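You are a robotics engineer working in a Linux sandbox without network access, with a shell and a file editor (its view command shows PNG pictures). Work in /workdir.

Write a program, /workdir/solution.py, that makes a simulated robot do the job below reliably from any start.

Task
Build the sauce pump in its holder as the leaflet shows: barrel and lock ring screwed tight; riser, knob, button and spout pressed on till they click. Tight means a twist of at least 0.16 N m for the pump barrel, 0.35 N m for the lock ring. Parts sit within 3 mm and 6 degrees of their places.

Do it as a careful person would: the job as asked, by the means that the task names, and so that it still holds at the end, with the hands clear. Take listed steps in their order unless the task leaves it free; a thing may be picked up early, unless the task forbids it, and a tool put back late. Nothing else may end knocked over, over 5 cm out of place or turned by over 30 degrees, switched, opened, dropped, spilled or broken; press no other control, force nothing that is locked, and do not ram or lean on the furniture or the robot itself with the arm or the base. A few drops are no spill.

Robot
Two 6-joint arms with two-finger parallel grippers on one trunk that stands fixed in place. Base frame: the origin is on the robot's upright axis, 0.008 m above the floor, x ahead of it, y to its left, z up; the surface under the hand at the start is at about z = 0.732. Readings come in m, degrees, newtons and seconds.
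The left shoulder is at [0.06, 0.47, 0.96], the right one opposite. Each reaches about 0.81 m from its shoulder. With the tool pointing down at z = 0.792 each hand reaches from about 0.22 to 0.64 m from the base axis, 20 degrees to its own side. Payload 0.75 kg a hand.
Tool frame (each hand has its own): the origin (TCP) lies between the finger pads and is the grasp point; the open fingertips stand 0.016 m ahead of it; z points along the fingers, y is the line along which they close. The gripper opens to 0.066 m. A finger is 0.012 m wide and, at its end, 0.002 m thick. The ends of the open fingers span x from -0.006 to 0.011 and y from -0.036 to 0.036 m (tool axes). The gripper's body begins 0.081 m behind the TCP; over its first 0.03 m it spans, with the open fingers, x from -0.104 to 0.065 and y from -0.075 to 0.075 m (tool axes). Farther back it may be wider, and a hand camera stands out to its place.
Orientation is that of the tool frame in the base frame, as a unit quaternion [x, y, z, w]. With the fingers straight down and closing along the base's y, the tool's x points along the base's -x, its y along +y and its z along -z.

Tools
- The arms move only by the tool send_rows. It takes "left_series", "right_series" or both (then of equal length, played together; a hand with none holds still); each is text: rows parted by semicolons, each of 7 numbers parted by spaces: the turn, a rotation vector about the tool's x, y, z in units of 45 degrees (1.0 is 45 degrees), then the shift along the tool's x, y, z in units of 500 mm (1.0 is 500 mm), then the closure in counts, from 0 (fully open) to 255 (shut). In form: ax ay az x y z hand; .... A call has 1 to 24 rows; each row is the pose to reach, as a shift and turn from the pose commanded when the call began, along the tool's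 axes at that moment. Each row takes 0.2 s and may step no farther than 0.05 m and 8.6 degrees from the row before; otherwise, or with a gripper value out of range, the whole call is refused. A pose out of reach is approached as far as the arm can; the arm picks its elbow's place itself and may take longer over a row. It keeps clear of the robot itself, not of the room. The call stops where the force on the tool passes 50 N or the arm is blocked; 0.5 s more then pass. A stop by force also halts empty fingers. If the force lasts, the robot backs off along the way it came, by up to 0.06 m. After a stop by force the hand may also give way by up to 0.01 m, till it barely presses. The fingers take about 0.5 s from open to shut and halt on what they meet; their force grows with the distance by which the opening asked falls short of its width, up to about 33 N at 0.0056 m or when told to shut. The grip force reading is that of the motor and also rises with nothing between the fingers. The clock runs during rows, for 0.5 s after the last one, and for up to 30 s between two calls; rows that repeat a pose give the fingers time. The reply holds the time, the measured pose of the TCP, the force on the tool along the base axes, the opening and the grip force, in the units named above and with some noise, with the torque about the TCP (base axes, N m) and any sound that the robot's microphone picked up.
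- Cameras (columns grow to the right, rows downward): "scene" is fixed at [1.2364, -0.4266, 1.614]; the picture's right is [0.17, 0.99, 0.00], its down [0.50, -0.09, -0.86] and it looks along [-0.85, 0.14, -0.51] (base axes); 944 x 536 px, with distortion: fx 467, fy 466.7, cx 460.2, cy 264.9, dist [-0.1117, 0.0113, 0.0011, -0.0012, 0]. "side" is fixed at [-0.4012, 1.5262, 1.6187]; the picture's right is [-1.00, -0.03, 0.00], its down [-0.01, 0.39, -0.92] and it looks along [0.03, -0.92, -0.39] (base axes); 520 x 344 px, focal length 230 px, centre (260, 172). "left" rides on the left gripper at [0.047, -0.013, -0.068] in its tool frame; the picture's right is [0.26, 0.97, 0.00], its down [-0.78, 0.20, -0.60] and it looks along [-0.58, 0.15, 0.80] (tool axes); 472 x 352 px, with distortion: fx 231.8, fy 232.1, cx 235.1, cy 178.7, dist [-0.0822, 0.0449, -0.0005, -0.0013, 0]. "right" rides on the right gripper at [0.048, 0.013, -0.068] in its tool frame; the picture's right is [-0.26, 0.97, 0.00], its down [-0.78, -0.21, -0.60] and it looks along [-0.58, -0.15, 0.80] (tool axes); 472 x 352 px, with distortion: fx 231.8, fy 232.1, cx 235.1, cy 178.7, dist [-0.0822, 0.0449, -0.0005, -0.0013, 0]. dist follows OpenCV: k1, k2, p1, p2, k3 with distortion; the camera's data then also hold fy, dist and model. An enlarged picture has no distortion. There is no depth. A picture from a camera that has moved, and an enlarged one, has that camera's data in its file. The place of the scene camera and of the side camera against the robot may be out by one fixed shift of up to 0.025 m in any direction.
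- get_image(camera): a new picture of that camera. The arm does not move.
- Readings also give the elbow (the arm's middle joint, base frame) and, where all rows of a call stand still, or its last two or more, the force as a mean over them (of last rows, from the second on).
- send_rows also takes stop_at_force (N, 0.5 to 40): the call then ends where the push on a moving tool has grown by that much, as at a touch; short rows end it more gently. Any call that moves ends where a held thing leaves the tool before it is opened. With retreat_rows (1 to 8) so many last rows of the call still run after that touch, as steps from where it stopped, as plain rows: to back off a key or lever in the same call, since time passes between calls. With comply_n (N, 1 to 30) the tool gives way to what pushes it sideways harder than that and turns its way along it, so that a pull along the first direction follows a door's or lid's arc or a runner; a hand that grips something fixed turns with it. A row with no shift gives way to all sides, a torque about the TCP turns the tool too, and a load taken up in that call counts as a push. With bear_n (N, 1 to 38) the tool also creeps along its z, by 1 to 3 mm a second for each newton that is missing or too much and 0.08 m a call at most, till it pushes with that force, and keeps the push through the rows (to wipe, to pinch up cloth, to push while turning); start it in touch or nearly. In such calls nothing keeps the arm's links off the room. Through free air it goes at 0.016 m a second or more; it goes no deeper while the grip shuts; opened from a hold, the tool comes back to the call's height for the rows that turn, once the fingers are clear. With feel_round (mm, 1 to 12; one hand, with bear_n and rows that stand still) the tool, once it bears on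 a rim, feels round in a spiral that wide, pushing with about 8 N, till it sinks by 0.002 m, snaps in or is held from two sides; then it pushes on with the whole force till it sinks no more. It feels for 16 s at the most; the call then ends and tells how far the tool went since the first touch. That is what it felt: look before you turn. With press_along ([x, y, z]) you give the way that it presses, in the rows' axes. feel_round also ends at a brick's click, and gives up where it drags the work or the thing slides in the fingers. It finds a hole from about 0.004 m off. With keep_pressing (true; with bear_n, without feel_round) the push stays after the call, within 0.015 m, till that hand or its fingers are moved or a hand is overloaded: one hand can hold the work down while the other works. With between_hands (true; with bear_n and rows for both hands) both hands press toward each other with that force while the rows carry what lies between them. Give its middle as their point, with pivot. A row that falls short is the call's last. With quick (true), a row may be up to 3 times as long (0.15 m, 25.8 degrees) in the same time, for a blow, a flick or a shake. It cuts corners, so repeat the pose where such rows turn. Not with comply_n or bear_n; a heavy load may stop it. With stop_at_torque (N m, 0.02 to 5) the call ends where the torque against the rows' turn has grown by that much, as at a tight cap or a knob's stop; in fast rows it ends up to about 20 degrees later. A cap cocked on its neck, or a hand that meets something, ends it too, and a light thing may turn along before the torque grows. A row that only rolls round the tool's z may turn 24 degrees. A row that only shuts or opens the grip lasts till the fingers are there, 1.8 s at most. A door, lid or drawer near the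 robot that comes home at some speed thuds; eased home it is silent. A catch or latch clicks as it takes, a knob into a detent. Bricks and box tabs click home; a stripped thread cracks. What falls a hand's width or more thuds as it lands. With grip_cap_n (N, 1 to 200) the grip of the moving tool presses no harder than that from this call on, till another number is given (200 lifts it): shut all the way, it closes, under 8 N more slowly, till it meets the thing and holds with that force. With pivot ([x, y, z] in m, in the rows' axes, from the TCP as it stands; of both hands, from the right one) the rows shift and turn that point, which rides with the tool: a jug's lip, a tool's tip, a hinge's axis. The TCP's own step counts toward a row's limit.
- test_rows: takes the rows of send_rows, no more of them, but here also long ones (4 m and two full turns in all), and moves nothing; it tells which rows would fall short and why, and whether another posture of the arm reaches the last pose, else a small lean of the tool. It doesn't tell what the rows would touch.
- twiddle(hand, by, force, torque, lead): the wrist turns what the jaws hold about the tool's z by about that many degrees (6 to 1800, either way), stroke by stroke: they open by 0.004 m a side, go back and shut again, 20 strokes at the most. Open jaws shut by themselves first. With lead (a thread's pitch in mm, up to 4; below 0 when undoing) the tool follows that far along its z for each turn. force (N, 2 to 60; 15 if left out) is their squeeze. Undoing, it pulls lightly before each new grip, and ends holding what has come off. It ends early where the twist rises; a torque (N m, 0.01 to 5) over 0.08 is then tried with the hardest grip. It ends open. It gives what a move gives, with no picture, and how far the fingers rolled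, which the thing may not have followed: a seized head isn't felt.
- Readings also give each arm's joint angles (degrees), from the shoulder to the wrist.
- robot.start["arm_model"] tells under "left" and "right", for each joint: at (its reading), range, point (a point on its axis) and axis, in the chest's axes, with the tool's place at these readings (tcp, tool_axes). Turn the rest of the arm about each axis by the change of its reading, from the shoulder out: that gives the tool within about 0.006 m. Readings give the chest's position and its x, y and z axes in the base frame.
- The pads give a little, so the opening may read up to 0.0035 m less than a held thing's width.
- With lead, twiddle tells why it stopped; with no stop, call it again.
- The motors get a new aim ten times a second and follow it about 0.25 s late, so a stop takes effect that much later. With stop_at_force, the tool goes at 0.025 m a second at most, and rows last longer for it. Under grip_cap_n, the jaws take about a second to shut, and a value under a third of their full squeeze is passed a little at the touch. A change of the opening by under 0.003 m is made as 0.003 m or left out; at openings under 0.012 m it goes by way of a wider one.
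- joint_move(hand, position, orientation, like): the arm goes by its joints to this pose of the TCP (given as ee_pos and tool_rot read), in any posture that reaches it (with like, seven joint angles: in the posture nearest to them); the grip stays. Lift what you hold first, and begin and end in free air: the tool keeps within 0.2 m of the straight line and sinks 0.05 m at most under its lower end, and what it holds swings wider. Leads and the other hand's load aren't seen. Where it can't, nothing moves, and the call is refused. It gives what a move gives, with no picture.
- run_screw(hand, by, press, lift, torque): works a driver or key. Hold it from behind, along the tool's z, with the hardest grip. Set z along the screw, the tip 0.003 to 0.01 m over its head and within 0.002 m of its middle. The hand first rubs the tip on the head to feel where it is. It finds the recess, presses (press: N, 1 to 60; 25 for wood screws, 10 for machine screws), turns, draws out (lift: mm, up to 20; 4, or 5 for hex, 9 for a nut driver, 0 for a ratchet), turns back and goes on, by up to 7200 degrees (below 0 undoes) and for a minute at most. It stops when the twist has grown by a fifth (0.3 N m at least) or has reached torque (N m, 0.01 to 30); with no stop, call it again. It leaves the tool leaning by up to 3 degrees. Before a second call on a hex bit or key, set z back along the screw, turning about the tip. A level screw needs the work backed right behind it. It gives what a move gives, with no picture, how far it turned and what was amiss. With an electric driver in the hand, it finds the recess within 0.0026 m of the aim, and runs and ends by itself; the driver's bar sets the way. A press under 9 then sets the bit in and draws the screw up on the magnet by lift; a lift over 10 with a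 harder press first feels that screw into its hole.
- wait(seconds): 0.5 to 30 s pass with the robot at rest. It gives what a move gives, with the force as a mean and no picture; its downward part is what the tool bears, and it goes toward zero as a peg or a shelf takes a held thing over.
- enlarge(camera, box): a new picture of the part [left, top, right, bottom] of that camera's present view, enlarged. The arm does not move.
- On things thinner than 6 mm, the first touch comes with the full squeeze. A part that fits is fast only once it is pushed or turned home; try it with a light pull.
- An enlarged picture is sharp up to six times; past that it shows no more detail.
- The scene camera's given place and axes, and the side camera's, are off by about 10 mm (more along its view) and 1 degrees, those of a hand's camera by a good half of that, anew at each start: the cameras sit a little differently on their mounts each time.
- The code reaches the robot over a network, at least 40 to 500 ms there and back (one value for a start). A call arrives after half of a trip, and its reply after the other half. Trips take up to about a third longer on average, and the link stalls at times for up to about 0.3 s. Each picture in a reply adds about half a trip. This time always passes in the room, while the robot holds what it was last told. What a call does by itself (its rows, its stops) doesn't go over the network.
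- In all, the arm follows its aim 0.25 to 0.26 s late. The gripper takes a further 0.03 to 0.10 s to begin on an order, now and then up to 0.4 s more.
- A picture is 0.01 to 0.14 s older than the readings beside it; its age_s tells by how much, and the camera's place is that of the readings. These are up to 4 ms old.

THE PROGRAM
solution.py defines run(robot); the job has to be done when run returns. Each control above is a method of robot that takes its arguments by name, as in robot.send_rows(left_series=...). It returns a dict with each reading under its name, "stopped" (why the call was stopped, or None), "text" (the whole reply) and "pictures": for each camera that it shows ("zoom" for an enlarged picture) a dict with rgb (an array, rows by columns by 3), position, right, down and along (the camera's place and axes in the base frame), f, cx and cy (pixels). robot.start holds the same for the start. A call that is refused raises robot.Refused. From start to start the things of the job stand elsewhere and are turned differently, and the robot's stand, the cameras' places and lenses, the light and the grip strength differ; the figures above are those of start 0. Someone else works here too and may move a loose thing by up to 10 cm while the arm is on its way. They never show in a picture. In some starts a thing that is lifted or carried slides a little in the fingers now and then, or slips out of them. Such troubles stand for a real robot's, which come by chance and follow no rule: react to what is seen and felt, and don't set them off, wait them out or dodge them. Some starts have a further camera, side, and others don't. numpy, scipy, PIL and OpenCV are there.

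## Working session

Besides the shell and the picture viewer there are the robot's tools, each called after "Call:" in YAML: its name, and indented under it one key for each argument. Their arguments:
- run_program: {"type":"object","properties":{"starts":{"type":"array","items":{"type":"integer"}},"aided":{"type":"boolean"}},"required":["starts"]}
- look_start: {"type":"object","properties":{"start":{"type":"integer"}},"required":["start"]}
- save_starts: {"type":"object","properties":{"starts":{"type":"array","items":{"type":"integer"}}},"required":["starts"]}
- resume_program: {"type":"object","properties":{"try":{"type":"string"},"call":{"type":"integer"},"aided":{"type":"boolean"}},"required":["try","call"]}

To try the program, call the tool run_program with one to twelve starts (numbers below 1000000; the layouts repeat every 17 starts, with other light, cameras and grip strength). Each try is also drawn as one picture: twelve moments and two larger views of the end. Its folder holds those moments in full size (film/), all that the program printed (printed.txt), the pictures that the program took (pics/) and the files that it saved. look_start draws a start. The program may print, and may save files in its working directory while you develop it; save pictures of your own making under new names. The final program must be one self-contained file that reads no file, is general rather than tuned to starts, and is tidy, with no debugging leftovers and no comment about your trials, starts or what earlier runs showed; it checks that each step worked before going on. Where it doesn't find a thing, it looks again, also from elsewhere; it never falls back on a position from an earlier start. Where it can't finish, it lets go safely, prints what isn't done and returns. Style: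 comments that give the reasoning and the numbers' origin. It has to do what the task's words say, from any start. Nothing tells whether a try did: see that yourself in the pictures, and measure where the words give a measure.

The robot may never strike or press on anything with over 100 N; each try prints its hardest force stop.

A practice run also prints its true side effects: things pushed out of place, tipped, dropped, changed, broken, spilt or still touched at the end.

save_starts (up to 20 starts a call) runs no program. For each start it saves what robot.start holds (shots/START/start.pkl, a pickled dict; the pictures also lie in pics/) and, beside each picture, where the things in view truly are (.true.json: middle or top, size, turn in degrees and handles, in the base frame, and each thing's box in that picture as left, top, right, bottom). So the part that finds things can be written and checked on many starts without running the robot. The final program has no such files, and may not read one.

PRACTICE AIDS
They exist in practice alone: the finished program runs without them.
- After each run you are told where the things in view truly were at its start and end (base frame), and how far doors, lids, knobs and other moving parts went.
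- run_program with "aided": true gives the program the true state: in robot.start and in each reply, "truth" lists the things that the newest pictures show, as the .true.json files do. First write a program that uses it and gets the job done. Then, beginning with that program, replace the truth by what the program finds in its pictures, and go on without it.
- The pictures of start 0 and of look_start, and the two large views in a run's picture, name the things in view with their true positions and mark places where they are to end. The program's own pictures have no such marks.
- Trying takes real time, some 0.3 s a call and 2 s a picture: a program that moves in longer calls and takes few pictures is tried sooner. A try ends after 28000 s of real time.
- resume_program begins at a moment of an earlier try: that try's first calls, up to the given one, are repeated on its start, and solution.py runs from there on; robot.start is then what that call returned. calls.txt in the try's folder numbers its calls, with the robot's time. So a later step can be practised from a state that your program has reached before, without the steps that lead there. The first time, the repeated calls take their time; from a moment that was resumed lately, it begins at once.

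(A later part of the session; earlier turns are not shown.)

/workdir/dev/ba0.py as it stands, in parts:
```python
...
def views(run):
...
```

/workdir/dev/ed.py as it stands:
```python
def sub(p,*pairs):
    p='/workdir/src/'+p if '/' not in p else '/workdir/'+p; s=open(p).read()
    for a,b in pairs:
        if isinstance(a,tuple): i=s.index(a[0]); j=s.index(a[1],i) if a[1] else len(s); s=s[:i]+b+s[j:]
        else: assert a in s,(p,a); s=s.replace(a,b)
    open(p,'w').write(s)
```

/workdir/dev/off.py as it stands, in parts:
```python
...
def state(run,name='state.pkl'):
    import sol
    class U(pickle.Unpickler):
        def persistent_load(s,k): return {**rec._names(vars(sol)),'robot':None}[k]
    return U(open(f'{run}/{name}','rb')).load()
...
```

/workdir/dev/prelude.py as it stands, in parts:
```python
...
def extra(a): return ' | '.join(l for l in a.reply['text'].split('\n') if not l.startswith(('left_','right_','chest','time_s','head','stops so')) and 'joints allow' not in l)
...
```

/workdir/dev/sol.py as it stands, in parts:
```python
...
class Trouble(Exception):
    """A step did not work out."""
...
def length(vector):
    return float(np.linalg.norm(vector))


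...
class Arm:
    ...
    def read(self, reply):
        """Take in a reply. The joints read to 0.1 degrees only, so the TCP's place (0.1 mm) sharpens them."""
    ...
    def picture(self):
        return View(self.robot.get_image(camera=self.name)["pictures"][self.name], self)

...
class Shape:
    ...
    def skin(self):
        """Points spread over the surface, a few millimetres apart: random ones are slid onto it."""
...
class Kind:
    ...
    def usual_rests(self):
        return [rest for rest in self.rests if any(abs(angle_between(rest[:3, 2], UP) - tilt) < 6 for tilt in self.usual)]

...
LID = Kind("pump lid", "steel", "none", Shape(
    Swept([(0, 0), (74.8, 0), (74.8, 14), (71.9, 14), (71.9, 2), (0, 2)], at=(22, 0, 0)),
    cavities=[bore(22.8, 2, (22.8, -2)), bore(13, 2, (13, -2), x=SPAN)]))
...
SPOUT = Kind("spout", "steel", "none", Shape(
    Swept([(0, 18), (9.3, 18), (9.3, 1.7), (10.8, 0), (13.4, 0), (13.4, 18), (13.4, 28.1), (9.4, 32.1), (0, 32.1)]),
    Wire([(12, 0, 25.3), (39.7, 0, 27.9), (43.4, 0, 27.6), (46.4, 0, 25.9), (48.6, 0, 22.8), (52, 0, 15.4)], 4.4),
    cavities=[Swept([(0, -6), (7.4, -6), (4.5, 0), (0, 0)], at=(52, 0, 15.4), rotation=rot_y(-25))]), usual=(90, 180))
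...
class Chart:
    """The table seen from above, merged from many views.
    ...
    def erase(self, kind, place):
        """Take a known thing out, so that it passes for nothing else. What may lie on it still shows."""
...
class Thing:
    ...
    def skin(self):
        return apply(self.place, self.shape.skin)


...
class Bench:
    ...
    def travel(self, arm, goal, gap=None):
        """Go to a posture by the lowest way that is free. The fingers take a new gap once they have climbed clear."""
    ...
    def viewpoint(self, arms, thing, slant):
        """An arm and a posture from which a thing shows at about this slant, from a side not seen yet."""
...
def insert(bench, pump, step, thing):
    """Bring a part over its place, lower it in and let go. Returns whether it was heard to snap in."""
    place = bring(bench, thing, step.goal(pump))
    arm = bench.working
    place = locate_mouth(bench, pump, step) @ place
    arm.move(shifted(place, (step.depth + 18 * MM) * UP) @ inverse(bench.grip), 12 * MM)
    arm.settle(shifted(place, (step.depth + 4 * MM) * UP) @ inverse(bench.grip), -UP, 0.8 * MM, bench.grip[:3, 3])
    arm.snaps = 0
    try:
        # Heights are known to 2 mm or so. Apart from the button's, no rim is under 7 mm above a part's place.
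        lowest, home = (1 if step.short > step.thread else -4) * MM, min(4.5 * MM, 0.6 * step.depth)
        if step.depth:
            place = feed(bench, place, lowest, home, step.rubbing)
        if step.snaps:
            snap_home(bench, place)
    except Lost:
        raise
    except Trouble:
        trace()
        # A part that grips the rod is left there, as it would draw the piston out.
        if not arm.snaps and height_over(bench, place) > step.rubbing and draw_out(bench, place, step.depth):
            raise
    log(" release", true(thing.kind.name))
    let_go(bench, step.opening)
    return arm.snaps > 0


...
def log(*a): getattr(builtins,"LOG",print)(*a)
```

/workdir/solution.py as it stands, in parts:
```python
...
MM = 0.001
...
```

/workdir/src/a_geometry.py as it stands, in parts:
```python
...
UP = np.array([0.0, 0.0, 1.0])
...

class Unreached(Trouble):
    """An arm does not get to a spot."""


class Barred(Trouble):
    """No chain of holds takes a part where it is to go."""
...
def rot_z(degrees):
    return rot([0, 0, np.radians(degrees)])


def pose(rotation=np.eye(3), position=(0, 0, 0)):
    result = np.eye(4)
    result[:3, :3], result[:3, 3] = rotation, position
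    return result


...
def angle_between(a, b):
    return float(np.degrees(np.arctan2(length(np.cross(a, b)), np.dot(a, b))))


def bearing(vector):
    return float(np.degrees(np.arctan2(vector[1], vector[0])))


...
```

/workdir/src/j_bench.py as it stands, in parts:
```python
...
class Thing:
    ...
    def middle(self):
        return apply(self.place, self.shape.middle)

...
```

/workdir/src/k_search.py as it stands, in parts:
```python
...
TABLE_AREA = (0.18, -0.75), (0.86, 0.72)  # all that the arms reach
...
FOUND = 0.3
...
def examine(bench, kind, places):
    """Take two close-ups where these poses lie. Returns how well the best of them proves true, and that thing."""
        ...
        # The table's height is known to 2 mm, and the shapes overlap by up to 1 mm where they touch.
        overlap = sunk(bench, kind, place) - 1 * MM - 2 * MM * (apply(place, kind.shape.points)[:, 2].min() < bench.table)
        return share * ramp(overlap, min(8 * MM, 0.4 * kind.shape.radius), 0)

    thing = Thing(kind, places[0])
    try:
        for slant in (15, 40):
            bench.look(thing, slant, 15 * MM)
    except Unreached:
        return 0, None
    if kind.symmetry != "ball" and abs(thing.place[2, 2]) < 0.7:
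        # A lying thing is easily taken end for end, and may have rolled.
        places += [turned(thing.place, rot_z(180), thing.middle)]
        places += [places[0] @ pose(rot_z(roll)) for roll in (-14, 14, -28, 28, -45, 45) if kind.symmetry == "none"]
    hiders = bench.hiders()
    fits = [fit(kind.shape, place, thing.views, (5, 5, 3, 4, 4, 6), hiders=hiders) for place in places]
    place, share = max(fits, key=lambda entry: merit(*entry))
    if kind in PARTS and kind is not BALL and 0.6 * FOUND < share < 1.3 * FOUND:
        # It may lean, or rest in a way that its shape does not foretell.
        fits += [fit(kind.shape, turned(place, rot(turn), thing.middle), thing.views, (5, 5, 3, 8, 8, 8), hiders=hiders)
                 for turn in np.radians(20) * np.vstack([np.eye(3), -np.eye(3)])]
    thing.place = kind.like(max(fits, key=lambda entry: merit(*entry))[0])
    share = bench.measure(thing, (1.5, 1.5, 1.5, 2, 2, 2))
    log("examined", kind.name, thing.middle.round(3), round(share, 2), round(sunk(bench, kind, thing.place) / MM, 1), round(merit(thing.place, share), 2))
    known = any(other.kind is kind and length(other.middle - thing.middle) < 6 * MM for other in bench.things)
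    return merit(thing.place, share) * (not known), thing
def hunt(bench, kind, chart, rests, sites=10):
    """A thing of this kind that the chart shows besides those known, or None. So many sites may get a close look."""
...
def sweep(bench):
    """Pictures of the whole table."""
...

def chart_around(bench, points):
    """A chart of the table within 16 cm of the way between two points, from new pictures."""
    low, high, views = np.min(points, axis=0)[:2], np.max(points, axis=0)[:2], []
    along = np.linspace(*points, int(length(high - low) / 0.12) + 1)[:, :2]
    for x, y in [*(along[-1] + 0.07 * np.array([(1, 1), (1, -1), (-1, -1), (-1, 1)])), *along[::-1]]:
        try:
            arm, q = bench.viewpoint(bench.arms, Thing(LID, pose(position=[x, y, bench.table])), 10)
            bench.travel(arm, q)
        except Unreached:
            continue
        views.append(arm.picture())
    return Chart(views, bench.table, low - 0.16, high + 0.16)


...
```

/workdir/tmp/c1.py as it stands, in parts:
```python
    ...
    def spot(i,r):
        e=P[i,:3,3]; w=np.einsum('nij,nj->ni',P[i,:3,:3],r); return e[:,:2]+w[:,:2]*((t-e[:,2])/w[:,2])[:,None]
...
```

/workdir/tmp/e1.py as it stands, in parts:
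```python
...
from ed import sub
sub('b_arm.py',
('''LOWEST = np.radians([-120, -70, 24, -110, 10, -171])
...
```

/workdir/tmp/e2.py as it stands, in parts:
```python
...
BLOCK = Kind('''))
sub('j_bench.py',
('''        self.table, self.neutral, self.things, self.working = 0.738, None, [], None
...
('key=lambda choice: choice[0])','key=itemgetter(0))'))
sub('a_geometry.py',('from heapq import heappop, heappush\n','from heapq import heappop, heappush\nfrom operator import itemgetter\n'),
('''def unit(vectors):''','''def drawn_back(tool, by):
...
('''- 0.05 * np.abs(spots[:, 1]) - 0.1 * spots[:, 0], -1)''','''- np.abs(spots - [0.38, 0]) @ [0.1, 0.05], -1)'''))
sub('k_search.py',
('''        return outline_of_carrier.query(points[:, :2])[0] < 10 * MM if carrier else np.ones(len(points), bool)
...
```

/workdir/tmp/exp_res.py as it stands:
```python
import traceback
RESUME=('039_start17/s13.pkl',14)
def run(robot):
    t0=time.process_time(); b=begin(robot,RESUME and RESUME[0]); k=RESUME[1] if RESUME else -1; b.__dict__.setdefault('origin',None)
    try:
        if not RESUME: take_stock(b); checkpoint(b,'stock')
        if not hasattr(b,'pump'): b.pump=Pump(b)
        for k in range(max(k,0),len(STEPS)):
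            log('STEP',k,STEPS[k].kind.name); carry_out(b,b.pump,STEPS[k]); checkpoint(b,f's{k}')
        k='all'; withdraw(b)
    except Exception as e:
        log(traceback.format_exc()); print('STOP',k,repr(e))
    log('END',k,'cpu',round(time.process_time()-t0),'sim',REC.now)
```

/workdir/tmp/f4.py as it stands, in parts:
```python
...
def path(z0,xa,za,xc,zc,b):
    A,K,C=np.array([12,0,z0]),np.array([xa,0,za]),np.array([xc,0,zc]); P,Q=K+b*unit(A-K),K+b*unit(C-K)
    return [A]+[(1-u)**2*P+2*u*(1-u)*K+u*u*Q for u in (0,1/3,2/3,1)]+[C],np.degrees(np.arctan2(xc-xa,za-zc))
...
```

View /workdir/tmp/a.png

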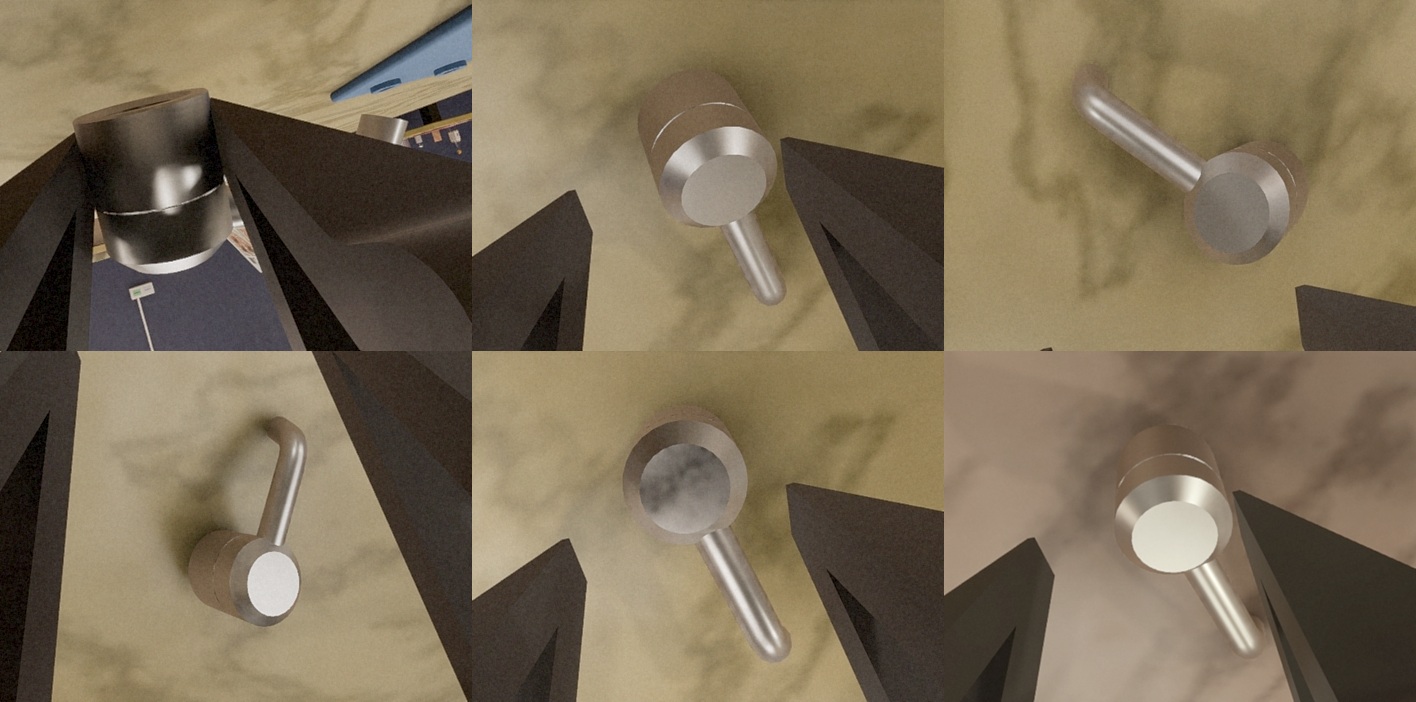

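```bash
cd /workdir && export OMP_NUM_THREADS=1 && python3 - <<'E'
import sys; sys.path.insert(0,'dev')
from ed import sub
sub('a_geometry.py',('''class Unreached(Trouble):
    """An arm does not get to a spot."""


''',''))
for f in ('b_arm.py','j_bench.py','k_search.py'): sub(f,('Unreached','Trouble'))
sub('k_search.py',('''    except Trouble:
        return 0, None''','''    except Trouble:
        log("unseen", kind.name, thing.middle.round(3), extra(bench.working))
        return 0, None'''))
E
python3 dev/build.py; python3 dev/replay.py 044_start47 2446; cat > tmp/a.py <<'E'
import sys; sys.path.insert(0,'dev')
from off import *
import builtins; builtins.LOG=print
s=state('runs/044_start47','at2446.pkl'); b=s['b']; th=[t for t in b.things if t.kind is SPOUT][0]; b.things.remove(th); V=list(th.views)
print(angle_between(th.place[:3,2],UP),th.middle,bearing(th.place[:3,0]),len(V))
b.look=lambda t,*a:t.views.append(V[len(t.views)])
for yaw in (-15,0,10):
    m,t=examine(b,SPOUT,[pose(rot_z(yaw),[*th.place[:2,3]+[-.002,.003],b.table])]); print(angle_between(t.place[:3,2],UP),bearing(t.place[:3,0]))
E
python3 tmp/a.py
```

```text
spout: it is no longer there
36.203927023755135 [ 0.38152706 -0.18967886  0.7493817 ] -0.5796178352077042 2
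examined spout [ 0.38  -0.196  0.748] 0.57 -1.3 0.57
21.69619440893087 -4.692029148712669
examined spout [ 0.38  -0.196  0.748] 0.57 -1.3 0.57
21.695222429690286 -4.69337806487702
examined spout [ 0.38  -0.196  0.748] 0.57 -1.3 0.57
21.684481931223168 -4.696281586711998
```

```bash
cd /workdir && export OMP_NUM_THREADS=1 && python3 - <<'E'
import re,glob,numpy as np
for f in sorted(glob.glob('runs/044*/log.txt')):
    L=open(f).read().split('\n')
    for a,b in zip(L,L[1:]):
        if 'settle' in a and 'settle' not in b:
            v=np.array(a.split('[')[2].strip(' ]').split(),float)
            if np.linalg.norm(v)>3.5: print(f[14:16],a,'|',b[:70])
import sys; sys.path.insert(0,'dev')
from ed import sub
sub('k_search.py',('0.6 * FOUND < share < 1.3 * FOUND','0.6 * FOUND < share < 1.5 * FOUND'),
(('def chart_around(',None),'''def chart_around(bench, points, level):
    """A chart of a level within 16 cm of the way between two points, from new pictures."""
    low, high, views = np.min(points, axis=0)[:2], np.max(points, axis=0)[:2], []
    along = np.linspace(*points, int(length(high - low) / 0.12) + 1)[:, :2]
    for x, y in [*(along[-1] + 0.07 * np.array([(1, 1), (1, -1), (-1, -1), (-1, 1)])), *along[::-1]]:
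        try:
            arm, q = bench.viewpoint(bench.arms, Thing(LID, pose(position=[x, y, level])), 10)
            bench.travel(arm, q)
        except Trouble:
            continue
        views.append(arm.picture())
    return Chart(views, level, low - 0.16, high + 0.16)


def find_again(bench, kind, *points):
    """Look for a thing that is missing, however it lies: between the two points where it got lost, then everywhere."""
    def charts():
        if points:
            yield chart_around(bench, points, bench.table), 4
        for lid in bench.things:
            if lid.kind is LID and lid.place[2, 3] > bench.table + Chart.CEILING:
                yield chart_around(bench, [lid.middle] * 2, lid.place[2, 3]), 3
        yield Chart(sweep(bench), bench.table, *TABLE_AREA), 10

    for chart, sites in charts():
        for other in bench.things:
            if np.abs(other.skin[:, 2] - chart.table - Chart.CEILING / 2).min() < Chart.CEILING / 2:
                chart.erase(other.kind, other.place)
        for rests in (kind.usual_rests(), kind.rests)[:1 + (len(kind.rests) > 1)]:
            thing = hunt(bench, kind, chart, rests, sites)
            if thing:
                return thing
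    raise Trouble(f"the {kind.name} is nowhere to be seen")
'''))
E
python3 dev/build.py; cat dev/exp_all.py dev/prelude.py dev/build.py
```

```text
40 [136]   settle [-1.28  2.77 -3.23] | [141]  path (0.4 -0.2 7.9 F1) (1.0 -1.2 6.2 F2) (-0.2 0.6 1.2 F2) (0.8
40 [387]   settle [ 7.91  5.18 20.18] | [388] TROUBLE the arm met something [([0.462, -0.173, 0.765], -79.0, 6
43 [142]   settle [-19.63  16.38  17.55] | [143] TROUBLE the arm met something [([0.344, -0.075, 0.748], -174.0, 
43 [173]   settle [-2.15 -2.59 -4.08] | [178]  path (0.2 0.2 8.1 F0) (0.0 0.0 3.7 F0) (0.3 0.1 0.5 F0) (0.7 0.
44 [176]   settle [-2.12 -2.61 -2.63] | [178]  path (0.0 0.0 1.6 F0) (-0.5 -0.4 -0.4 F3)
45 [207]   settle [3.3  1.36 3.67] | [211]  path (0.9 0.0 10.7 F-0) (0.6 -0.2 7.5 F1) (3.2 0.4 6.8 F2) (2.6
46 [167]   settle [-1.53 -2.04 -2.66] | [168]  path (-0.2 0.3 0.8 F2)
46 [490]   settle [-2.93 -1.5  -3.41] | [490]  path 
46 [1121]   settle [2.62 2.71 0.8 ] | [1122]  gap 0.0403 0.042
47 [152]   settle [1.25 0.07 3.47] | [153]  gap 0.0549 0.0558
47 [1986]   settle [ 4.42 -3.17  2.7 ] | [1987]  gap 0.0203 0.022
47 [2501]   settle [-0.73 -1.   -5.14] | [2506]  path (-0.5 0.2 8.7 F-1) (-0.9 0.3 1.3 F1) (0.2 1.1 0.2 F11)hea
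48 [1054]   settle [-0.51 -0.13 -4.12] | [1059]  path (-0.2 -0.5 10.3 F1) (0.6 -0.1 7.6 F2) (-0.2 -0.6 1.7 F1) 
53 [139]   settle [-2.97  2.91 -0.93] | [145]  path (-1.8 1.3 11.0 F1) (-0.8 0.3 5.7 F-0) (-0.7 0.5 0.7 F1) (0
55 [402]   settle [ 2.14 -1.43  2.69] | [403]  gap 0.0079 0.009
import traceback
RESUME=None
def run(robot):
    t0=time.process_time(); b=begin(robot,RESUME and RESUME[0]); k=RESUME[1] if RESUME else -1; b.__dict__.setdefault('origin',None)
    try:
        if not RESUME: take_stock(b); checkpoint(b,'stock')
        if not hasattr(b,'pump'): b.pump=Pump(b)
        for k in range(max(k,0),len(STEPS)):
            log('STEP',k,STEPS[k].kind.name); carry_out(b,b.pump,STEPS[k]); checkpoint(b,f's{k}')
        k='all'; withdraw(b)
    except Exception as e:
        log(traceback.format_exc()); print('STOP',k,repr(e))
        try: withdraw(b)
        except Exception as e: log(traceback.format_exc())
    log('END',k,'cpu',round(time.process_time()-t0),'sim',REC.now)


import sys,time,pickle,glob
sys.path.insert(0,'/workdir/dev')
import rec
from rec import Rec
np.set_printoptions(linewidth=200,suppress=True,precision=2)
def _log(*a):
    with open('log.txt','a') as f: print(f'[{REC.calls}]',*a,file=f)
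builtins.LOG=_log
def begin(robot,state=None):
    global REC
    REC=Rec(robot)
    if state is None: return Bench(REC)
    S=rec.load_state(glob.glob('/workdir/runs/'+state)[0],globals(),REC); REC.calls=S['calls']; REC.truth=S['truth']
    for a in S['b'].arms:
        a.snaps=0
        if not hasattr(a,'doubt'): a.doubt,a.stickiness=np.full(6,8.),np.ones(6)
    return S['b']
def checkpoint(b,name='state'):
    for t in b.things:
        t.views=t.views[-4:]
        for v in t.views: v.__dict__.pop('edges',None)
    rec.save_state(dict(b=b,truth=REC.truth,calls=REC.calls),name+'.pkl',globals()); log('checkpoint',name)
def true(name): return [(x['centre'],x['yaw'],x['tilt'],x['foot_top_z']) for x in REC.latest if name in x['name']]
def one(b,k,n=0): return [t for t in b.things if t.kind is k][n]
def fmt(P): return f'{P[:3,3]*1e3} {np.degrees(rotvec(P[:3,:3]))}'
def miss(a,T): return f'{(a.tool[:3,3]-T[:3,3])*1e3} {np.degrees(rotvec(a.tool[:3,:3]@T[:3,:3].T))}'
def extra(a): return ' | '.join(l for l in a.reply['text'].split('\n') if not l.startswith(('left_','right_','chest','time_s','head','stops so')) and 'joints allow' not in l)
def show(b,a,name): 
    import cv2; cv2.imwrite(name+'.png',a.picture().rgb[...,::-1])
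_tr=[]
def trace(b=None,P=None):
    if b is None:
        log(' path',' '.join(_tr)); _tr.clear(); return
    a=b.working; d=((a.tool@b.grip)[:3,3]-P[:3,3])*1e3
    _tr.append(f'({d[0]:.1f} {d[1]:.1f} {d[2]:.1f} F{a.force[2]:.0f}){extra(a)}')
"""python3 dev/build.py [main file]: concatenates src/*.py (and an experiment's main) into solution.py and dev/sol.py"""
import sys,glob
src=''.join(open(f).read() for f in sorted(glob.glob('/workdir/src/*.py')))
src+='\n\nimport builtins\ndef log(*a): getattr(builtins,"LOG",print)(*a)\n'
open('/workdir/dev/sol.py','w').write(src)
if len(sys.argv)>1:
    src+=open('/workdir/dev/prelude.py').read()+open(sys.argv[1]).read()
open('/workdir/solution.py','w').write(src)
```

```bash
cd /workdir && cat dev/go.sh && cat dev/final.py && wc -l src/*.py && grep -n "def settle" -A48 src/*.py | cut -d- -f3- | head -90
```

```text
#!/bin/bash
# dev/go.sh            -> full run;  dev/go.sh 040_start17 s3 -> resume after checkpoint s3 (prints the call number)
cd /workdir
if [ -z "$1" ]; then python3 dev/build.py dev/exp_all.py; exit; fi
n=$([ "$2" = stock ] && echo 0 || echo $(( ${2#s} + 1 )))
sed "s|^RESUME=None|RESUME=('$1/$2.pkl',$n)|" dev/exp_all.py > tmp/exp_res.py; python3 dev/build.py tmp/exp_res.py
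grep "checkpoint $2$" runs/$1/log.txt
"""python3 dev/final.py: the sources less the development lines -> solution.py"""
import glob,re,ast,builtins,symtable
src=''.join(open(f).read() for f in sorted(glob.glob('/workdir/src/*.py')))
src=''.join(l for l in src.splitlines(True) if not re.match(r'\s*(if [^:]*: )?(log|trace|_tr\.append)\(',l))
top=symtable.symtable(src,'s','exec'); have={s.get_name() for s in top.get_symbols() if s.is_assigned() or s.is_imported() or s.is_namespace()}
used=set()
def walk(t):
    for s in t.get_symbols():
        if s.is_referenced() and (s.is_global() or t is top): used.add(s.get_name())
        if t is not top and t.get_type()=='function' and s.is_assigned() and not s.is_referenced() and s.get_name()!='_' and not any(s.get_name() in [x.get_name() for x in c.get_symbols()] for c in t.get_children()): print('unused local',t.get_name(),s.get_name())
    for c in t.get_children(): walk(c)
walk(top)
print('undefined',used-have-set(dir(builtins)),'unused',have-used-{'run'},'lines',src.count('\n'),'longest',max(map(len,src.splitlines())))
open('/workdir/solution.py','w').write(src)
   106 src/a_geometry.py
   275 src/b_arm.py
    64 src/c_view.py
    95 src/d_calibrate.py
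   179 src/e_shapes.py
   139 src/f_parts.py
    27 src/g_gripper.py
   134 src/h_fit.py
   195 src/i_find.py
   177 src/j_bench.py
   169 src/k_search.py
   222 src/l_plan.py
   222 src/m_handle.py
   429 src/n_build.py
  2433 total
src/b_arm.py:237:    def settle(self, goal, way, tolerance, point=(0, 0, 0), tries=5):
        """Come to a pose along a way, and come again while a point of the tool misses by more than tolerance.

        Each move lands about a millimetre off by chance, and a small correction would not overcome the friction.
        """
        path = self.line(self.tool, goal, 5 * MM)
        for _ in range(tries):
            self.follow(path, True)
            miss = apply(self.tool, point) - apply(goal, point)
            log("  settle", miss / MM)
            if length(miss - 0.5 * (miss @ way) * way) < tolerance:
                return
            if length(miss) > 8 * MM and self.force[2] > 12:
                break
            path, tolerance = self.solve([shifted(goal, -back * MM * way) for back in (12, 12, 7, 3, 0)])[0], 1.15 * tolerance
        if length(miss) > 6 * MM:
            raise Trouble("the hand does not get there")

    def want_gap(self, gap):
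        self.closure = int(round(255 * (1 - np.clip(gap / FULL_GAP, 0, 1))))

    def set_gap(self, gap):
        self.want_gap(gap)
        self.send([self.aim])

    def picture(self):
        return View(self.robot.get_image(camera=self.name)["pictures"][self.name], self)

    def close_up(self, points, margin=1.15):
        """An enlarged picture that just holds these points, or a plain one if they are spread widely."""
        plain = View(self.lens, self, self.motors)
        pixels, size = plain.project(points), np.array(plain.rgb.shape[1::-1])
        low, high = np.clip(pixels.min(0), 0, size), np.clip(pixels.max(0), 0, size)
        half = size / 2 * max(margin * np.max((high - low) / size), 1 / 6)
        if half[0] > 0.42 * size[0]:
            return self.picture()
        middle = np.clip((low + high) / 2, half, size - half)
        box = [int(round(n)) for n in np.r_[middle - half, middle + half]]
        return View(self.robot.enlarge(camera=self.name, box=box)["pictures"]["zoom"], self)
```

```bash
cd /workdir; cat dev/rec.py; cat dev/sum.sh; cat dev/f.sh
```

```text
"""Development only: a robot wrapper that logs every call and reply."""
import pickle, numpy as np, cv2
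class Rec:
    def __init__(s, robot):
        s._r=robot; s.start=robot.start; s.Refused=robot.Refused
        s._f=open('log.pkl','wb'); s.calls=-1; s.truth=[]; s.now=0; s._put('start',{},robot.start)
    def _put(s,name,kw,r):
        r=dict(r); s.calls+=1; s.now=r.get('time_s',s.now)
        new=r.get('truth') or []
        s.latest=new or getattr(s,'latest',[])
        for x in new:
            same=[t for t in s.truth if t['name']==x['name'] and not any(t is n for n in new)]
            near=[t for t in same if np.linalg.norm(np.array(t['centre'])-x['centre'])<.006]
            drop=near if x['name'] in('valve ball','portion ring') else same
            s.truth=[t for t in s.truth if not any(t is d for d in drop)]+[x]
        if r.get('pictures'):
            r['pictures']={c:{**p,'rgb':cv2.imencode('.png',p['rgb'])[1]} for c,p in r['pictures'].items()}
        pickle.dump((name,kw,r),s._f); s._f.flush()
    def note(s,tag,**kw):
        pickle.dump(('note',dict(tag=tag,**kw),{}),s._f); s._f.flush()
    def __getattr__(s,name):
        def f(**kw):
            r=getattr(s._r,name)(**kw); s._put(name,kw,r); return r
        return f
def load(run):
    import glob
    p=run if '/' in str(run) else glob.glob(f'/workdir/runs/{int(run):03d}_*')[0]
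    out=[]
    with open(p+'/log.pkl','rb') as f:
        while True:
            try: n,kw,r=pickle.load(f)
            except Exception: break
            for c,pic in (r.get('pictures') or {}).items(): pic['rgb']=cv2.imdecode(pic['rgb'],cv2.IMREAD_COLOR)
            out.append((n,kw,r))
    return out

def _names(G):
    out={}
    def add(k,v):
        if isinstance(v,type) and v.__module__==G['Arm'].__module__ or type(v).__name__ in('Shape','Kind'): out.setdefault(k,v)
    for k,v in G.items():
        add(k,v)
        if isinstance(v,dict) and k.isupper():
            for kk,vv in v.items(): add(f'{k}/{kk}',vv)
    return out
def save_state(obj,path,G):
    ids={id(v):k for k,v in _names(G).items()}
    class P(pickle.Pickler):
        def persistent_id(s,o): return 'robot' if isinstance(o,Rec) else ids.get(id(o))
    with open(path,'wb') as f: P(f).dump(obj)
def load_state(path,G,robot=None):
    names={**_names(G),'robot':robot}
    class U(pickle.Unpickler):
        def persistent_load(s,k): return names[k]
    return U(open(path,'rb')).load()
#!/bin/bash
# dev/sum.sh 041 -> troubles and ends of that batch
for r in /workdir/runs/$1*; do echo "== $(basename $r)"; awk '/ STEP /{s=$4" "$5} /stock .* None|ASIDE|END|Error/{print substr($0,1,150)} /TROUBLE/{print substr($1" "s": "substr($0,index($0,"TROUBLE")+8),1,150)}' $r/log.txt | tail -${2:-12}; done
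f () 
{ 
    grep -v "settle\| gap \|stock \|plan \|checkp" runs/$1/log.txt | awk -v a=$2 -v b=$3 '{n=substr($1,2)+0} n>=a&&n<=b' | cut -c1-${4:-240}
}
```

```bash
cd /workdir && sed -i 's/if length(miss) > 6 \* MM:\n            raise/XX/' src/b_arm.py && python3 - <<'E'
import sys; sys.path.insert(0,'dev')
from ed import sub
sub('b_arm.py',("        if length(miss) > 6 * MM:\n            raise","        if length(miss) > 8 * MM:\n            raise"))
E
python3 dev/final.py; cp solution.py tmp/final_a.py; dev/go.sh; cat dev/exp_all.py; tail -5 solution.py; df -h /workdir | tail -1; free -m
```

```text
unused local clear points
unused local vein_matches j
unused local __init__ marks
unused local glint light
unused local guesses tints
unused local guesses pattern
unused local climb inward
unused local viewpoint outward
unused local viewpoint marks
unused local viewpoint eye
unused local examine hiders
unused local symmetries pitches
unused local holds_at total
unused local rock axis
unused local rock here
unused local longest_stroke centre
unused local longest_stroke roll
unused local find_on_pump height
undefined set() unused {'FINGER_SECTIONS'} lines 2401 longest 137
import traceback
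RESUME=None
def run(robot):
    t0=time.process_time(); b=begin(robot,RESUME and RESUME[0]); k=RESUME[1] if RESUME else -1; b.__dict__.setdefault('origin',None)
    try:
        if not RESUME: take_stock(b); checkpoint(b,'stock')
        if not hasattr(b,'pump'): b.pump=Pump(b)
        for k in range(max(k,0),len(STEPS)):
            log('STEP',k,STEPS[k].kind.name); carry_out(b,b.pump,STEPS[k]); checkpoint(b,f's{k}')
        k='all'; withdraw(b)
    except Exception as e:
        log(traceback.format_exc()); print('STOP',k,repr(e))
        try: withdraw(b)
        except Exception as e: log(traceback.format_exc())
    log('END',k,'cpu',round(time.process_time()-t0),'sim',REC.now)
    except Exception as e:
        log(traceback.format_exc()); print('STOP',k,repr(e))
        try: withdraw(b)
        except Exception as e: log(traceback.format_exc())
    log('END',k,'cpu',round(time.process_time()-t0),'sim',REC.now)
/dev/vda        252G  7.4G   74G  10% /
               total        used        free      shared  buff/cache   available
Mem:            3984         363        3563          13         288        3621
Swap:              0           0           0
```

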